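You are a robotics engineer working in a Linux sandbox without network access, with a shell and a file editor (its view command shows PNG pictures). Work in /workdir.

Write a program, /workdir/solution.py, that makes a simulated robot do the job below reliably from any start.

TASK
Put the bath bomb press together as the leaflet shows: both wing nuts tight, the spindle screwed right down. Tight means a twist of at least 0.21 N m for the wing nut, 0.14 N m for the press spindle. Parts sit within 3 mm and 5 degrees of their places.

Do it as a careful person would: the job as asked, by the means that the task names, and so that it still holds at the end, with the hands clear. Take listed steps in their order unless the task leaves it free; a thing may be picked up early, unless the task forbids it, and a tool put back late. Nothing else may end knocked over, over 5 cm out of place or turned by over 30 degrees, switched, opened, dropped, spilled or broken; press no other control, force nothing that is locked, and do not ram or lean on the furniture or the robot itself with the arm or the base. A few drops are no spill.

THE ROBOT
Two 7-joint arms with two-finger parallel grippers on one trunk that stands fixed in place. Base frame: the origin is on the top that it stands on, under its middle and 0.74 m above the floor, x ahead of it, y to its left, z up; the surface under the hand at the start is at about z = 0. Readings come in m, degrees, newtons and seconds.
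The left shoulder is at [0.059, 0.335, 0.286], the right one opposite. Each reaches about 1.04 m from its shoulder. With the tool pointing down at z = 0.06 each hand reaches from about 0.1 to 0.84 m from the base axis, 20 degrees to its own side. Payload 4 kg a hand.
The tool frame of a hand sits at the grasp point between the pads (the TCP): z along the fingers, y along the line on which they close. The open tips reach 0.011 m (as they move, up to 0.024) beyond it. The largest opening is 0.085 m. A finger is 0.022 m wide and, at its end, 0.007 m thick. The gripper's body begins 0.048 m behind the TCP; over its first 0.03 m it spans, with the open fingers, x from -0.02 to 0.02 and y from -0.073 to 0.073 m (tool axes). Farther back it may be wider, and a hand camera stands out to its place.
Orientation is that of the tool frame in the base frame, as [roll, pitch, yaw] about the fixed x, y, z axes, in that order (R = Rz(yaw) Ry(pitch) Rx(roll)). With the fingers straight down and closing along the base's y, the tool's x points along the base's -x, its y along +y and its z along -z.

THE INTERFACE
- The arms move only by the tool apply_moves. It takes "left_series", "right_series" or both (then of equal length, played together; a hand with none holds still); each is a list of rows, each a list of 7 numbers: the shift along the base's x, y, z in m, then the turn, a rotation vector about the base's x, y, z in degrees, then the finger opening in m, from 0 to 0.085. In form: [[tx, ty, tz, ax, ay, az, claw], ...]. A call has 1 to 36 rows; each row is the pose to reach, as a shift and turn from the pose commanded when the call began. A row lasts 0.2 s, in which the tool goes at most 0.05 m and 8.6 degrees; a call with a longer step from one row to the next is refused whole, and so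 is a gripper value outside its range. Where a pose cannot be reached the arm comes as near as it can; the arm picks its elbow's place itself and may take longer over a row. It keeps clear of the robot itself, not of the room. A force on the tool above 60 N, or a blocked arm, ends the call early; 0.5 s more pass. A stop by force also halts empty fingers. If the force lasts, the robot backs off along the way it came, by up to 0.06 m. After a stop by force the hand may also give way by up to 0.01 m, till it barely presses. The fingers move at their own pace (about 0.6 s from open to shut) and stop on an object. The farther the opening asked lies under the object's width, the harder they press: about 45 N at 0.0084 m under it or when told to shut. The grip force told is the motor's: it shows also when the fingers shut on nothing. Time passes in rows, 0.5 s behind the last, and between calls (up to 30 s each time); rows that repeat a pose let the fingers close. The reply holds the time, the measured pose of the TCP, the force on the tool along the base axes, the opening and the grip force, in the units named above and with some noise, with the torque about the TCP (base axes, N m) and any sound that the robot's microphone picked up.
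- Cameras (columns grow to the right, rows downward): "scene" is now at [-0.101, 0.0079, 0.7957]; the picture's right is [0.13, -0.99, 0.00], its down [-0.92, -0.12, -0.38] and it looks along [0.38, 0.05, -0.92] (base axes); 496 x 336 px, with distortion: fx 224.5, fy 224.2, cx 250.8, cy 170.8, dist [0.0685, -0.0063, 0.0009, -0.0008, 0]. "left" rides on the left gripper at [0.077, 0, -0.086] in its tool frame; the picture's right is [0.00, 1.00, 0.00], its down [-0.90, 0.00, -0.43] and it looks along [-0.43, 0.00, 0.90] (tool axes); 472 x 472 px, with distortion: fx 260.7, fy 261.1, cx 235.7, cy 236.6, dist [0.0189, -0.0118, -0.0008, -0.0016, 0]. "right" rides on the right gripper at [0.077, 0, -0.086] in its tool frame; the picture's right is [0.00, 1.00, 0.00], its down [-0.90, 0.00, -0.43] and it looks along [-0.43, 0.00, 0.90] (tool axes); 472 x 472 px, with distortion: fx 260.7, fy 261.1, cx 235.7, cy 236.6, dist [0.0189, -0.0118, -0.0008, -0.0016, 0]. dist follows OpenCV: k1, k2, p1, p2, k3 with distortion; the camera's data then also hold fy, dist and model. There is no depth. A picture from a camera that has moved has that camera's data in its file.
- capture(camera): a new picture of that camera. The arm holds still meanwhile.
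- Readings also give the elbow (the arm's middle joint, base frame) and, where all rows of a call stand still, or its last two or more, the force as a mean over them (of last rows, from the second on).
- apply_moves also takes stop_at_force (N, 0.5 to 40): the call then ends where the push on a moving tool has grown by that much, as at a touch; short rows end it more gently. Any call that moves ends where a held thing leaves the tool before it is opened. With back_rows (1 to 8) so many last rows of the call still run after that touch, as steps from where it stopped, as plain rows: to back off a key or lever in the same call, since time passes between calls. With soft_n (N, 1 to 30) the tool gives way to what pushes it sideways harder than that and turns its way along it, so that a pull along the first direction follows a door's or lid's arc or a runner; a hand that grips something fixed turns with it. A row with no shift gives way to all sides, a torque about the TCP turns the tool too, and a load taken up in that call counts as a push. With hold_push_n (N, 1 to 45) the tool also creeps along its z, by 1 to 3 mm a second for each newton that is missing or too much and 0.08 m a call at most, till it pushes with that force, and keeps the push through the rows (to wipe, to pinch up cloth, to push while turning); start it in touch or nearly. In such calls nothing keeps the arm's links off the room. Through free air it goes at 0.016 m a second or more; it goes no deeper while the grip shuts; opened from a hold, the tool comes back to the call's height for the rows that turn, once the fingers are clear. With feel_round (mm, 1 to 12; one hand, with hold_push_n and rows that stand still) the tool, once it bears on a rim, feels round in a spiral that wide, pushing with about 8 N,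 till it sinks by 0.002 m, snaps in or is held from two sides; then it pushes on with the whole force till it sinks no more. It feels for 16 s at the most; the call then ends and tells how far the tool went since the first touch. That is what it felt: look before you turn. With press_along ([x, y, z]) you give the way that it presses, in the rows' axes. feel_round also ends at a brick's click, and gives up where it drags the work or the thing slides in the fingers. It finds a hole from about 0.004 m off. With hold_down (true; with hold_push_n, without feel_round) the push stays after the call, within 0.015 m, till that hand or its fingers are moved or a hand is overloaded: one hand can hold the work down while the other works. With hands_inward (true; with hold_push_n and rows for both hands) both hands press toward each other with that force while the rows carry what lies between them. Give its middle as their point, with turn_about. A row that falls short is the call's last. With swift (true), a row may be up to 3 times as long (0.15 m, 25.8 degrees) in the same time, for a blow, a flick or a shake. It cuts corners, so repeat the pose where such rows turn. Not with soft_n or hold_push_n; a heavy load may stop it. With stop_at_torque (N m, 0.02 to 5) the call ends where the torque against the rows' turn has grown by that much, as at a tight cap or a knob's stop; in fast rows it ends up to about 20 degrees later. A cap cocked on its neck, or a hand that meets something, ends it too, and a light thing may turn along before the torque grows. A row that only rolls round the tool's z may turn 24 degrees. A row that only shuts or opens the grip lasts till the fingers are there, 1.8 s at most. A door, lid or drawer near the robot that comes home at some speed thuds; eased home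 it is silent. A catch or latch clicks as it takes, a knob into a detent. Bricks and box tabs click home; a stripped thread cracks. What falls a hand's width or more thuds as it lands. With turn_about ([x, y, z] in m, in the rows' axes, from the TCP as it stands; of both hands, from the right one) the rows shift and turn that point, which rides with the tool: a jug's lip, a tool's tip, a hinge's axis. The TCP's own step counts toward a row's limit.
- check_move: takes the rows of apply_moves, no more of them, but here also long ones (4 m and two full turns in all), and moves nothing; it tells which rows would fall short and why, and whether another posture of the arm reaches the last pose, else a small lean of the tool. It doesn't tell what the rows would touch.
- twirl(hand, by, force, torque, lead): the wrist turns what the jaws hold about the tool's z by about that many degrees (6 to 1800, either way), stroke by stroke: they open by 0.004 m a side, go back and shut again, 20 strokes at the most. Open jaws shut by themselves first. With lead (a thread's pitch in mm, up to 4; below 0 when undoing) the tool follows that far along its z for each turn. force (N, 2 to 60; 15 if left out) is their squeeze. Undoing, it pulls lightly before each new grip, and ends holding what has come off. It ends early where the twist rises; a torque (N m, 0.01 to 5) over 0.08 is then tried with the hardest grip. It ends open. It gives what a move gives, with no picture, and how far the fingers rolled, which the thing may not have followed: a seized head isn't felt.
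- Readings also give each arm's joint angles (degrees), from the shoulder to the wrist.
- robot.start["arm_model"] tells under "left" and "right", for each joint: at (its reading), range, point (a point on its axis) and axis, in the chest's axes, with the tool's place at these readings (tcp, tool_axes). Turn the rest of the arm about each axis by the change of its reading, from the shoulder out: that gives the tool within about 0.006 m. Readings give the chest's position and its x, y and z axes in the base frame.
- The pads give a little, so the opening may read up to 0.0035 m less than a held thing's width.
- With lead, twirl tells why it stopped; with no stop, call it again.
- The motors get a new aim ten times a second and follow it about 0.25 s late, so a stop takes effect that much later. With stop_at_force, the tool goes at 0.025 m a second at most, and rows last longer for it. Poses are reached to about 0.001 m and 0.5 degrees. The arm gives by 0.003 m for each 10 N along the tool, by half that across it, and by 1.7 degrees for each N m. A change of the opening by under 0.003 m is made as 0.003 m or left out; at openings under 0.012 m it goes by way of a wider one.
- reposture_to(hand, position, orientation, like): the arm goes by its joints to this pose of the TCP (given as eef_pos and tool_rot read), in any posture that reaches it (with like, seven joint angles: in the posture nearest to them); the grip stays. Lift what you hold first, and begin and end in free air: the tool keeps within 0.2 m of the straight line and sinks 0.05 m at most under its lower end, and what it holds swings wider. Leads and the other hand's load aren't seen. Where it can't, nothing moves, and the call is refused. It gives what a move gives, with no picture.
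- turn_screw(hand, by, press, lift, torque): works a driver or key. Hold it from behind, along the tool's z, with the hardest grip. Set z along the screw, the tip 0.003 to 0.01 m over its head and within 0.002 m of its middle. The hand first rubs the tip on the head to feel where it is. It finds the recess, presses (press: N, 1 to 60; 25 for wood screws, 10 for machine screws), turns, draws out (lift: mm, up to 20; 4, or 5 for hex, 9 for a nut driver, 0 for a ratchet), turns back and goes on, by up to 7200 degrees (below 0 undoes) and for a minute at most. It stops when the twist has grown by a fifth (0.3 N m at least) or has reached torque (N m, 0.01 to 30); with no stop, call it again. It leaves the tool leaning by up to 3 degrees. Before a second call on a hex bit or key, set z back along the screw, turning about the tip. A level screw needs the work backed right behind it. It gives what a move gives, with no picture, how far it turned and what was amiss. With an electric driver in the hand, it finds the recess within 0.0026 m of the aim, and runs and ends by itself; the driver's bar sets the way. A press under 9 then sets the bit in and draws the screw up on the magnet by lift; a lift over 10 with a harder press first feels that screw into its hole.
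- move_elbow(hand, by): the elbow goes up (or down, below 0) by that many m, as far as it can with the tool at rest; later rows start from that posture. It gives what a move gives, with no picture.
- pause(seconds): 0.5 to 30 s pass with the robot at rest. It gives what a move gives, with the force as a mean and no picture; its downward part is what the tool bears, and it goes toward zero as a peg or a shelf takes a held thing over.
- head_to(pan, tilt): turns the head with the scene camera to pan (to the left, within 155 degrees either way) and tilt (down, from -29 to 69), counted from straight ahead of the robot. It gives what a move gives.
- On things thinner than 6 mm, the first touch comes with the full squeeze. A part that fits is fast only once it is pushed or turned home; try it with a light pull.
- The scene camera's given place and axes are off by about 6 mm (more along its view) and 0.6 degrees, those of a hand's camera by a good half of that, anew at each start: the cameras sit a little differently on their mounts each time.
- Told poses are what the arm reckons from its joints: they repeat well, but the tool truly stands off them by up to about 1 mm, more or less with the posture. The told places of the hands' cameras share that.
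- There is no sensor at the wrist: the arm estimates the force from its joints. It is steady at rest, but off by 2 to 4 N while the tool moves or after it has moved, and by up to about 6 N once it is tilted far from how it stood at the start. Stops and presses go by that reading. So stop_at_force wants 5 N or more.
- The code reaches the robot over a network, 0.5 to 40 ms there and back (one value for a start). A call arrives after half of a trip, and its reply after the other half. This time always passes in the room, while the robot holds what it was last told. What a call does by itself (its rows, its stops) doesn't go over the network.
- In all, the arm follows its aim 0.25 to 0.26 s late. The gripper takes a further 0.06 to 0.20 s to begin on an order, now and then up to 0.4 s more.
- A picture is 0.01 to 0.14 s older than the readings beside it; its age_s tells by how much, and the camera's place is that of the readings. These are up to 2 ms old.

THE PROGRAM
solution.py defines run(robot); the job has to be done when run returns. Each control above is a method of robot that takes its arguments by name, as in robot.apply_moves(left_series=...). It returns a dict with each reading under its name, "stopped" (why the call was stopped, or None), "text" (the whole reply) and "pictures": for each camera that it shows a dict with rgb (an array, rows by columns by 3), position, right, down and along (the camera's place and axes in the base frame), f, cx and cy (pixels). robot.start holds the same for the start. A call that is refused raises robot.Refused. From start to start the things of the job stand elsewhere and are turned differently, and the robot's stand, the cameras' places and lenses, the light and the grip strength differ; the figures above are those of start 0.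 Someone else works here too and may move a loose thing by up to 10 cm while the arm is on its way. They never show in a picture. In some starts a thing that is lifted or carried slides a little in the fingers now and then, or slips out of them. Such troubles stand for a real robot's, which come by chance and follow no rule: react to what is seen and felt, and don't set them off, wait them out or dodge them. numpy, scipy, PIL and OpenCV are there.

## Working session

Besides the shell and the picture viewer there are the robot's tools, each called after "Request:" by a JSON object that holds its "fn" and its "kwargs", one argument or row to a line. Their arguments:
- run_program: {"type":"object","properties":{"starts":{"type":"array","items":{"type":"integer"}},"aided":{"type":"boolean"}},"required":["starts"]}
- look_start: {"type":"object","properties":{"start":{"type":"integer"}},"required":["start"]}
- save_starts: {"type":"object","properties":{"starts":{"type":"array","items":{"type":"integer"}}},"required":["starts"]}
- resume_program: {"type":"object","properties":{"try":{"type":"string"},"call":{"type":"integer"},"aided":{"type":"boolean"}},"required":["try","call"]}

Start 0 reads:
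time_s: 0.0
left_eef_pos: [0.5129, 0.1789, 0.2516]
left_tool_rot: [-180.0, 0.0, 180.0]
left_force: [0.0, 0.0, 0.0]
left_ft_torque: [0.0, 0.0, 0.0]
left_gripper_width: 0.0853
left_grasp_force: 0.0
left_joint angles: [-7.8, 31.9, -43.1, 82.8, 22.0, 74.0, 142.9]
left_elbow: [0.2749, 0.3669, 0.6459]
right_eef_pos: [0.4377, -0.141, 0.3467]
right_tool_rot: [-180.0, 0.0, 179.9]
right_force: [0.0, 0.0, 0.0]
right_ft_torque: [0.0, 0.0, 0.0]
right_gripper_width: 0.0853
right_grasp_force: 0.1
right_joint angles: [-0.1, 19.1, -38.1, 80.3, 11.7, 84.6, 142.4]
right_elbow: [0.1939, -0.337, 0.6852]
chest position: [0.0002, 0.0, 0.2858]
chest axes: [[1.0, 0.0, 0.0], [0.0, 1.0, 0.0], [0.0, 0.0, 1.0]]
head pan, tilt: [7.7, 67.6]
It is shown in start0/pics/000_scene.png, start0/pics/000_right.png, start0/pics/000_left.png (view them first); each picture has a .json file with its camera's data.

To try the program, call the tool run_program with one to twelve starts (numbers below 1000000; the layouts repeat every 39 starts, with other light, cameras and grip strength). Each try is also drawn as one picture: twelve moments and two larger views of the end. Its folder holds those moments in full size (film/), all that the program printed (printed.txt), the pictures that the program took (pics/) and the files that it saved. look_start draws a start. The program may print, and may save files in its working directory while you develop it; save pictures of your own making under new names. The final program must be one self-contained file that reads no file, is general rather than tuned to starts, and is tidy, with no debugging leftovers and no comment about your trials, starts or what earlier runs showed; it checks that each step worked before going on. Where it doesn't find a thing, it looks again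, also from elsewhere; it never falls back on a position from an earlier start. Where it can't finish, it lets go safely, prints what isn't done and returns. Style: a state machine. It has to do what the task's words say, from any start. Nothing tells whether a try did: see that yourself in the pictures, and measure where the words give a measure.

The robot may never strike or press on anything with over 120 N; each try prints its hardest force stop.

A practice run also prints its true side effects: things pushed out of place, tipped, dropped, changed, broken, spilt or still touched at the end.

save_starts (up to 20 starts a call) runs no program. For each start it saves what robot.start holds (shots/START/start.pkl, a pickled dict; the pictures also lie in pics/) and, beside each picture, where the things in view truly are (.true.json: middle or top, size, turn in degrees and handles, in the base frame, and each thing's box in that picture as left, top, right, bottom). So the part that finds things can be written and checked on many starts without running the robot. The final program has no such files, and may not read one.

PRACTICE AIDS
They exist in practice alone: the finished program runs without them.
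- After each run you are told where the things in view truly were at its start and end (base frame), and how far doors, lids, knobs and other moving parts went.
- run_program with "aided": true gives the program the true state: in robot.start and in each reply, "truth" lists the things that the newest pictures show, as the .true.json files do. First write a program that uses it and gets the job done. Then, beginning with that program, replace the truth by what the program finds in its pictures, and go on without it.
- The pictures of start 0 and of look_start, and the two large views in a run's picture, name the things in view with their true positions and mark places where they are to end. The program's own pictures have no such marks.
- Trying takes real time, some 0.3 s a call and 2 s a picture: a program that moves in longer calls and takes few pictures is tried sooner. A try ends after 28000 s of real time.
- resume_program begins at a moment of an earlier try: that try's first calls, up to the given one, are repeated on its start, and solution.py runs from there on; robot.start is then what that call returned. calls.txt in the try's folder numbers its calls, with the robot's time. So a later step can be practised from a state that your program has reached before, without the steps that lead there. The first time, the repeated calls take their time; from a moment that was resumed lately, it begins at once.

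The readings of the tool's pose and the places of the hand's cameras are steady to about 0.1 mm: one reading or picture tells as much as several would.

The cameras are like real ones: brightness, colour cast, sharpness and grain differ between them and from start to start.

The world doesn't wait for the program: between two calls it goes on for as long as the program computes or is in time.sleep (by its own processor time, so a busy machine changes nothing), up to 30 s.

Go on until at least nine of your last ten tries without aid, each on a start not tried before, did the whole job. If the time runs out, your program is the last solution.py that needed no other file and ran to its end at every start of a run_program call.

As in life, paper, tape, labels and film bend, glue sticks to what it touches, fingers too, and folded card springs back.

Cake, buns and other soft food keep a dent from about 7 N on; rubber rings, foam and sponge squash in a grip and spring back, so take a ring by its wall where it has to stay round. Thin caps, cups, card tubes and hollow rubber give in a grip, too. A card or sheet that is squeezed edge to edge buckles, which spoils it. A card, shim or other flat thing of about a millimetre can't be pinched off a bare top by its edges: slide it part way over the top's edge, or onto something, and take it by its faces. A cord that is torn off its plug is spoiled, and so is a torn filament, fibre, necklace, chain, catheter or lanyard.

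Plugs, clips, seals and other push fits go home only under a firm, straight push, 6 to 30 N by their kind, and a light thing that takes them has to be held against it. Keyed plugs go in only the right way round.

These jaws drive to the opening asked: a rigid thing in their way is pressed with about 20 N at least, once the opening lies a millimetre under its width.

```bash
cd /workdir; ls -laR . | head -50; cat start0/pics/*.json; nproc; free -g; python3 -c "import cv2, scipy, numpy, sys; print(cv2.__version__, scipy.__version__, numpy.__version__, sys.version)"; pip list 2>/dev/null
```

```text
.:
total 16
drwxr-xr-x  4 agent agent 4096 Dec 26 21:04 .
drwxr-xr-x 22 root  root  4096 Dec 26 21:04 ..
drwxr-xr-x  2 agent agent 4096 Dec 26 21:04 pics
drwxr-xr-x  3 agent agent 4096 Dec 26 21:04 start0

./pics:
total 8
drwxr-xr-x 2 agent agent 4096 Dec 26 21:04 .
drwxr-xr-x 4 agent agent 4096 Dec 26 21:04 ..

./start0:
total 12
drwxr-xr-x 3 agent agent 4096 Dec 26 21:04 .
drwxr-xr-x 4 agent agent 4096 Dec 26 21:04 ..
drwxr-xr-x 2 agent agent 4096 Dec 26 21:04 pics

./start0/pics:
total 948
drwxr-xr-x 2 agent agent   4096 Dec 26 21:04 .
drwxr-xr-x 3 agent agent   4096 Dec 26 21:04 ..
-rw-r--r-- 1 agent agent    269 Jan  1  1970 000_left.json
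-rw-r--r-- 1 agent agent 368014 Jan  1  1970 000_left.png
-rw-r--r-- 1 agent agent    276 Jan  1  1970 000_right.json
-rw-r--r-- 1 agent agent 331139 Jan  1  1970 000_right.png
-rw-r--r-- 1 agent agent    276 Jan  1  1970 000_scene.json
-rw-r--r-- 1 agent agent 247030 Jan  1  1970 000_scene.png
{"position": [0.436, 0.1781, 0.3382], "right": [-0.001, 1.0, 0.0013], "down": [0.9029, 0.0004, 0.43], "along": [0.43, 0.0016, -0.9029], "f": 260.7, "cx": 235.7, "cy": 236.6, "fy": 261.1, "dist": [0.0189, -0.0118, -0.0008, -0.0016, 0], "model": "radial", "age_s": 0.026}{"position": [0.3607, -0.1416, 0.4347], "right": [0.0003, 1.0, 0.0016], "down": [0.9027, -0.0009, 0.4303], "along": [0.4304, 0.0013, -0.9027], "f": 260.7, "cx": 235.7, "cy": 236.6, "fy": 261.1, "dist": [0.0189, -0.0118, -0.0008, -0.0016, 0], "model": "radial", "age_s": 0.024}{"position": [-0.101, 0.0079, 0.7957], "right": [0.1335, -0.991, 0.0], "down": [-0.9164, -0.1235, -0.3808], "along": [0.3773, 0.0508, -0.9247], "f": 224.5, "cx": 250.8, "cy": 170.8, "fy": 224.2, "dist": [0.0685, -0.0063, 0.0009, -0.0008, 0], "model": "radial", "age_s": 0.031}2
               total        used        free      shared  buff/cache   available
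Mem:               3           0           3           0           0           3
Swap:              0           0           0
4.12.0 1.16.1 2.3.5 3.13.15 (main, Aug  5 2026, 12:25:43) [GCC 15.3.0]
```

View /workdir/start0/pics/000_scene.png

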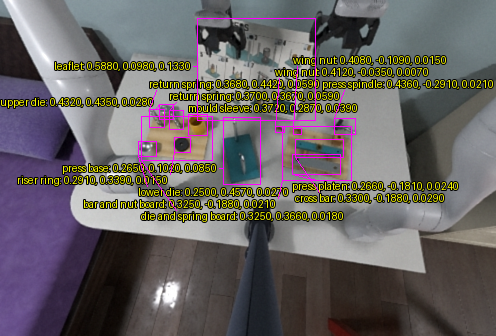

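View /workdir/start0/pics/000_right.png

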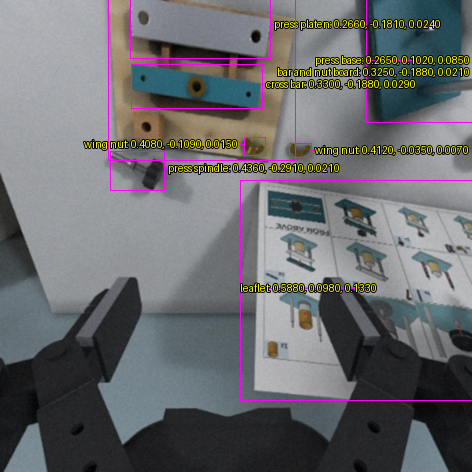

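View /workdir/start0/pics/000_left.png

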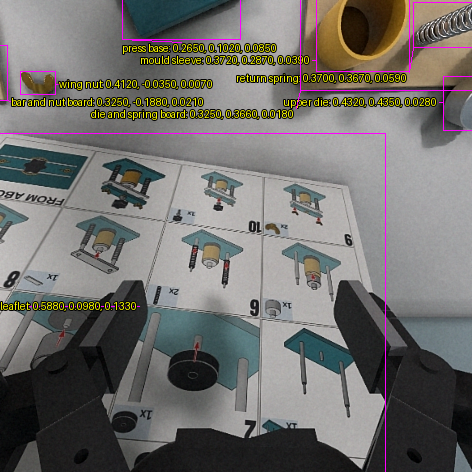

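Request:
{"fn": "save_starts", "kwargs": {
  "starts": [0,1,2,3,4,5,6,7,8,9,10,11,12,13,14,15,16,17,18,19]
}}

```text
shots/0: start.pkl, pics/000_scene.true.json, pics/000_right.true.json, pics/000_left.true.json
shots/1: start.pkl, pics/000_scene.true.json, pics/000_right.true.json, pics/000_left.true.json
shots/2: start.pkl, pics/000_scene.true.json, pics/000_right.true.json, pics/000_left.true.json
shots/3: start.pkl, pics/000_scene.true.json, pics/000_right.true.json, pics/000_left.true.json
shots/4: start.pkl, pics/000_scene.true.json, pics/000_right.true.json, pics/000_left.true.json
shots/5: start.pkl, pics/000_scene.true.json, pics/000_right.true.json, pics/000_left.true.json
shots/6: start.pkl, pics/000_scene.true.json, pics/000_right.true.json, pics/000_left.true.json
shots/7: start.pkl, pics/000_scene.true.json, pics/000_right.true.json, pics/000_left.true.json
shots/8: start.pkl, pics/000_scene.true.json, pics/000_right.true.json, pics/000_left.true.json
shots/9: start.pkl, pics/000_scene.true.json, pics/000_right.true.json, pics/000_left.true.json
shots/10: start.pkl, pics/000_scene.true.json, pics/000_right.true.json, pics/000_left.true.json
shots/11: start.pkl, pics/000_scene.true.json, pics/000_right.true.json, pics/000_left.true.json
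shots/12: start.pkl, pics/000_scene.true.json, pics/000_right.true.json, pics/000_left.true.json
shots/13: start.pkl, pics/000_scene.true.json, pics/000_right.true.json, pics/000_left.true.json
shots/14: start.pkl, pics/000_scene.true.json, pics/000_right.true.json, pics/000_left.true.json
shots/15: start.pkl, pics/000_scene.true.json, pics/000_right.true.json, pics/000_left.true.json
shots/16: start.pkl, pics/000_scene.true.json, pics/000_right.true.json, pics/000_left.true.json
shots/17: start.pkl, pics/000_scene.true.json, pics/000_right.true.json, pics/000_left.true.json
shots/18: start.pkl, pics/000_scene.true.json, pics/000_right.true.json, pics/000_left.true.json
shots/19: start.pkl, pics/000_scene.true.json, pics/000_right.true.json, pics/000_left.true.json
```

Request:
{"fn": "look_start", "kwargs": {
  "start": 1
}}

```text
time_s: 0.0
left_eef_pos: [0.4498, 0.0934, 0.2936]
left_tool_rot: [-179.9, 0.0, -179.8]
left_force: [0.0, 0.0, 0.0]
left_ft_torque: [0.0, 0.0, 0.0]
left_gripper_width: 0.0851
left_grasp_force: 0.0
left_joint angles: [13.7, 23.3, -26.2, 82.2, 10.3, 76.8, 139.4]
left_elbow: [0.2211, 0.2969, 0.673]
right_eef_pos: [0.5053, -0.3601, 0.2484]
right_tool_rot: [180.0, 0.1, -180.0]
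right_force: [0.0, 0.0, 0.0]
right_ft_torque: [0.0, 0.0, 0.0]
right_gripper_width: 0.0851
right_grasp_force: 0.1
right_joint angles: [33.7, 29.1, 58.3, 92.1, -25.6, 73.2, -151.2]
right_elbow: [0.2392, -0.2208, 0.651]
chest position: [0.0001, 0.0001, 0.2858]
chest axes: [[1.0, 0.0, 0.0], [0.0, 1.0, 0.0], [0.0, 0.0, 1.0]]
head pan, tilt: [6.8, 67.1]
pictures: runs/002_start1/pics/000_scene.png, runs/002_start1/pics/000_right.png, runs/002_start1/pics/000_left.png
```

```bash
cd /workdir; ls shots/0 shots/0/pics; python3 -c "
import json,pickle
d=json.load(open('shots/0/pics/000_scene.true.json'))
print(json.dumps(d,indent=0)[:200])
for o in (d if isinstance(d,list) else d.get('things',d)): print(o)
s=pickle.load(open('shots/0/start.pkl','rb'))
for k,v in s.items():
    if k=='pictures':
        for c,p in v.items(): print(c,{a:(b if a!='rgb' else b.shape) for a,b in p.items()})
    else: print(k,v)
"
```

```text
shots/0:
pics
start.pkl

shots/0/pics:
000_left.json
000_left.png
000_left.true.json
000_right.json
000_right.png
000_right.true.json
000_scene.json
000_scene.png
000_scene.true.json
{
"time_s": 0.0,
"things": [
{
"name": "press base",
"centre": [
0.265,
0.102,
0.085
],
"size": [
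0.19,
0.11,
0.169
],
"yaw": 19.0,
"tilt": 0,
"foot_top_z": [
0.0,
0.169
],
"box": [
223,
117,
260,
184
{'name': 'press base', 'centre': [0.265, 0.102, 0.085], 'size': [0.19, 0.11, 0.169], 'yaw': 19.0, 'tilt': 0, 'foot_top_z': [0.0, 0.169], 'box': [223, 117, 260, 184]}
{'name': 'riser ring', 'centre': [0.291, 0.339, 0.015], 'size': [0.058, 0.058, 0.014], 'yaw': 59.0, 'tilt': 0, 'foot_top_z': [0.008, 0.022], 'box': [174, 137, 190, 152]}
{'name': 'lower die', 'centre': [0.25, 0.457, 0.027], 'size': [0.048, 0.048, 0.038], 'yaw': 96.0, 'tilt': 0, 'foot_top_z': [0.008, 0.046], 'box': [138, 141, 156, 156]}
{'name': 'mould sleeve', 'centre': [0.372, 0.287, 0.039], 'size': [0.056, 0.056, 0.062], 'yaw': -89.0, 'tilt': 0, 'foot_top_z': [0.008, 0.07], 'box': [188, 114, 207, 135]}
{'name': 'upper die', 'centre': [0.432, 0.435, 0.028], 'size': [0.048, 0.048, 0.048], 'yaw': 100.0, 'tilt': 12, 'foot_top_z': [-0.001, 0.057], 'box': [159, 104, 173, 119]}
{'name': 'press platen', 'centre': [0.266, -0.181, 0.024], 'size': [0.17, 0.04, 0.008], 'yaw': -97.0, 'tilt': 0, 'foot_top_z': [0.02, 0.028], 'box': [292, 154, 340, 174]}
{'name': 'cross bar', 'centre': [0.33, -0.188, 0.029], 'size': [0.17, 0.03, 0.018], 'yaw': -97.0, 'tilt': 0, 'foot_top_z': [0.02, 0.038], 'box': [295, 139, 343, 157]}
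{'name': 'return spring', 'centre': [0.37, 0.367, 0.059], 'size': [0.02, 0.02, 0.102], 'yaw': -89.0, 'tilt': 0, 'foot_top_z': [0.008, 0.11], 'box': [169, 110, 183, 129]}
{'name': 'return spring', 'centre': [0.368, 0.442, 0.059], 'size': [0.02, 0.02, 0.102], 'yaw': -89.0, 'tilt': 0, 'foot_top_z': [0.008, 0.11], 'box': [149, 109, 164, 127]}
{'name': 'press spindle', 'centre': [0.436, -0.291, 0.021], 'size': [0.048, 0.042, 0.076], 'yaw': 153.0, 'tilt': 90, 'foot_top_z': [0.0, 0.042], 'box': [334, 118, 355, 134]}
{'name': 'wing nut', 'centre': [0.412, -0.035, 0.007], 'size': [0.033, 0.014, 0.02], 'yaw': -96.0, 'tilt': 90, 'foot_top_z': [0.0, 0.014], 'box': [275, 126, 284, 132]}
{'name': 'wing nut', 'centre': [0.408, -0.109, 0.015], 'size': [0.033, 0.014, 0.02], 'yaw': -112.0, 'tilt': 90, 'foot_top_z': [0.008, 0.022], 'box': [293, 128, 301, 134]}
{'name': 'leaflet', 'centre': [0.588, 0.098, 0.133], 'size': [0.42, 0.193, 0.265], 'yaw': -99.0, 'tilt': 0, 'foot_top_z': [0.0, 0.265], 'box': [197, 18, 315, 120]}
{'name': 'bar and nut board', 'centre': [0.325, -0.188, 0.021], 'size': [0.24, 0.18, 0.042], 'yaw': -97.0, 'tilt': 0, 'foot_top_z': [0.0, 0.042], 'box': [282, 126, 351, 180]}
{'name': 'die and spring board', 'centre': [0.325, 0.366, 0.018], 'size': [0.24, 0.18, 0.036], 'yaw': -89.0, 'tilt': 0, 'foot_top_z': [0.0, 0.036], 'box': [141, 116, 212, 160]}
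stopped None
text time_s: 0.0
left_eef_pos: [0.5129, 0.1789, 0.2516]
left_tool_rot: [-180.0, 0.0, 180.0]
left_force: [0.0, 0.0, 0.0]
left_ft_torque: [0.0, 0.0, 0.0]
left_gripper_width: 0.0853
left_grasp_force: 0.0
left_joint angles: [-7.8, 31.9, -43.1, 82.8, 22.0, 74.0, 142.9]
left_elbow: [0.2749, 0.3669, 0.6459]
right_eef_pos: [0.4377, -0.141, 0.3467]
right_tool_rot: [-180.0, 0.0, 179.9]
right_force: [0.0, 0.0, 0.0]
right_ft_torque: [0.0, 0.0, 0.0]
right_gripper_width: 0.0853
right_grasp_force: 0.1
right_joint angles: [-0.1, 19.1, -38.1, 80.3, 11.7, 84.6, 142.4]
right_elbow: [0.1939, -0.337, 0.6852]
chest position: [0.0002, 0.0, 0.2858]
chest axes: [[1.0, 0.0, 0.0], [0.0, 1.0, 0.0], [0.0, 0.0, 1.0]]
head pan, tilt: [7.7, 67.6]
time_s 0.0
left_eef_pos [0.5129, 0.1789, 0.2516]
left_tool_rot [-180.0, 0.0, 180.0]
left_force [0.0, 0.0, 0.0]
left_ft_torque [0.0, 0.0, 0.0]
left_gripper_width 0.0853
left_grasp_force 0.0
left_joint angles [-7.8, 31.9, -43.1, 82.8, 22.0, 74.0, 142.9]
left_elbow [0.2749, 0.3669, 0.6459]
right_eef_pos [0.4377, -0.141, 0.3467]
right_tool_rot [-180.0, 0.0, 179.9]
right_force [0.0, 0.0, 0.0]
right_ft_torque [0.0, 0.0, 0.0]
right_gripper_width 0.0853
right_grasp_force 0.1
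right_joint angles [-0.1, 19.1, -38.1, 80.3, 11.7, 84.6, 142.4]
right_elbow [0.1939, -0.337, 0.6852]
chest position [0.0002, 0.0, 0.2858]
chest axes [[1.0, 0.0, 0.0], [0.0, 1.0, 0.0], [0.0, 0.0, 1.0]]
head pan, tilt [7.7, 67.6]
scene {'position': array([-0.101 ,  0.0079,  0.7957]), 'right': array([ 0.1335, -0.991 ,  0.    ]), 'down': array([-0.9164, -0.1235, -0.3808]), 'along': array([ 0.3773,  0.0508, -0.9247]), 'f': 224.5, 'cx': 250.8, 'cy': 170.8, 'fy': 224.2, 'dist': array([ 0.0685, -0.0063,  0.0009, -0.0008,  0.    ]), 'model': 'radial', 'age_s': 0.031, 'rgb': (336, 496, 3)}
right {'position': array([ 0.3607, -0.1416,  0.4347]), 'right': array([3.0e-04, 1.0e+00, 1.6e-03]), 'down': array([ 9.027e-01, -9.000e-04,  4.303e-01]), 'along': array([ 0.4304,  0.0013, -0.9027]), 'f': 260.7, 'cx': 235.7, 'cy': 236.6, 'fy': 261.1, 'dist': array([ 0.0189, -0.0118, -0.0008, -0.0016,  0.    ]), 'model': 'radial', 'age_s': 0.024, 'rgb': (472, 472, 3)}
left {'position': array([0.436 , 0.1781, 0.3382]), 'right': array([-0.001 ,  1.    ,  0.0013]), 'down': array([9.029e-01, 4.000e-04, 4.300e-01]), 'along': array([ 0.43  ,  0.0016, -0.9029]), 'f': 260.7, 'cx': 235.7, 'cy': 236.6, 'fy': 261.1, 'dist': array([ 0.0189, -0.0118, -0.0008, -0.0016,  0.    ]), 'model': 'radial', 'age_s': 0.026, 'rgb': (472, 472, 3)}
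arm_model {'left': {'at': [-7.82, 31.85, -43.14, 82.84, 21.99, 73.96, 142.93], 'range': [[-175.0, 175.0], [-126.0, 126.0], [-175.0, 175.0], [2.0, 145.0], [-175.0, 175.0], [-117.0, 117.0], [-175.0, 175.0]], 'point': [[0.06, 0.33, -0.1283], [0.0593, 0.3353, 0.0], [0.1684, 0.3567, 0.1787], [0.2754, 0.3667, 0.3597], [0.4321, 0.2408, 0.3045], [0.5132, 0.1793, 0.2752], [0.513, 0.179, 0.1077]], 'axis': [[0.0, 0.0, -1.0], [-0.136, 0.9907, 0.0], [0.5228, 0.0718, 0.8494], [0.4762, 0.8018, -0.3609], [0.7666, -0.5797, -0.2763], [0.6029, 0.7978, -0.001], [-0.0006, -0.0008, -1.0]], 'slides': [False, False, False, False, False, False, False], 'tcp': [0.5129, 0.1789, -0.0343], 'tool_axes': [[-1.0, 0.0001, 0.0006], [0.0001, 1.0, -0.0008], [-0.0006, -0.0008, -1.0]]}, 'right': {'at': [-0.09, 19.06, -38.06, 80.33, 11.69, 84.6, 142.37], 'range': [[-175.0, 175.0], [-126.0, 126.0], [-175.0, 175.0], [2.0, 145.0], [-175.0, 175.0], [-117.0, 117.0], [-175.0, 175.0]], 'point': [[0.06, -0.33, -0.1283], [0.06, -0.3354, 0.0], [0.1287, -0.3419, 0.1989], [0.1936, -0.3369, 0.399], [0.3545, -0.2055, 0.3806], [0.438, -0.1411, 0.3705], [0.4378, -0.1411, 0.2031]], 'axis': [[0.0, 0.0, 1.0], [0.0015, 1.0, 0.0], [-0.3265, 0.0005, -0.9452], [-0.5816, 0.7882, 0.2013], [-0.7894, -0.6066, 0.0947], [-0.6094, 0.7929, -0.0005], [0.0002, 0.0007, 1.0]], 'slides': [False, False, False, False, False, False, False], 'tcp': [0.4378, -0.1412, 0.061], 'tool_axes': [[-1.0, 0.0015, 0.0002], [0.0015, 1.0, -0.0007], [-0.0002, -0.0007, -1.0]]}}
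```

View /workdir/runs/002_start1/pics/000_scene.png

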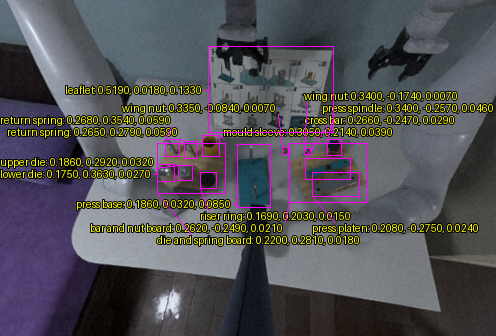

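Request:
{"fn": "save_starts", "kwargs": {
  "starts": [20,21,22,23,24,25,26,27,28,29,30,31,32,33,34,35,36,37,38]
}}

```text
shots/20: start.pkl, pics/000_scene.true.json, pics/000_right.true.json, pics/000_left.true.json
shots/21: start.pkl, pics/000_scene.true.json, pics/000_right.true.json, pics/000_left.true.json
shots/22: start.pkl, pics/000_scene.true.json, pics/000_right.true.json, pics/000_left.true.json
shots/23: start.pkl, pics/000_scene.true.json, pics/000_right.true.json, pics/000_left.true.json
shots/24: start.pkl, pics/000_scene.true.json, pics/000_right.true.json, pics/000_left.true.json
shots/25: start.pkl, pics/000_scene.true.json, pics/000_right.true.json, pics/000_left.true.json
shots/26: start.pkl, pics/000_scene.true.json, pics/000_right.true.json, pics/000_left.true.json
shots/27: start.pkl, pics/000_scene.true.json, pics/000_right.true.json, pics/000_left.true.json
shots/28: start.pkl, pics/000_scene.true.json, pics/000_right.true.json, pics/000_left.true.json
shots/29: start.pkl, pics/000_scene.true.json, pics/000_right.true.json, pics/000_left.true.json
shots/30: start.pkl, pics/000_scene.true.json, pics/000_right.true.json, pics/000_left.true.json
shots/31: start.pkl, pics/000_scene.true.json, pics/000_right.true.json, pics/000_left.true.json
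shots/32: start.pkl, pics/000_scene.true.json, pics/000_right.true.json, pics/000_left.true.json
shots/33: start.pkl, pics/000_scene.true.json, pics/000_right.true.json, pics/000_left.true.json
shots/34: start.pkl, pics/000_scene.true.json, pics/000_right.true.json, pics/000_left.true.json
shots/35: start.pkl, pics/000_scene.true.json, pics/000_right.true.json, pics/000_left.true.json
shots/36: start.pkl, pics/000_scene.true.json, pics/000_right.true.json, pics/000_left.true.json
shots/37: start.pkl, pics/000_scene.true.json, pics/000_right.true.json, pics/000_left.true.json
shots/38: start.pkl, pics/000_scene.true.json, pics/000_right.true.json, pics/000_left.true.json
```

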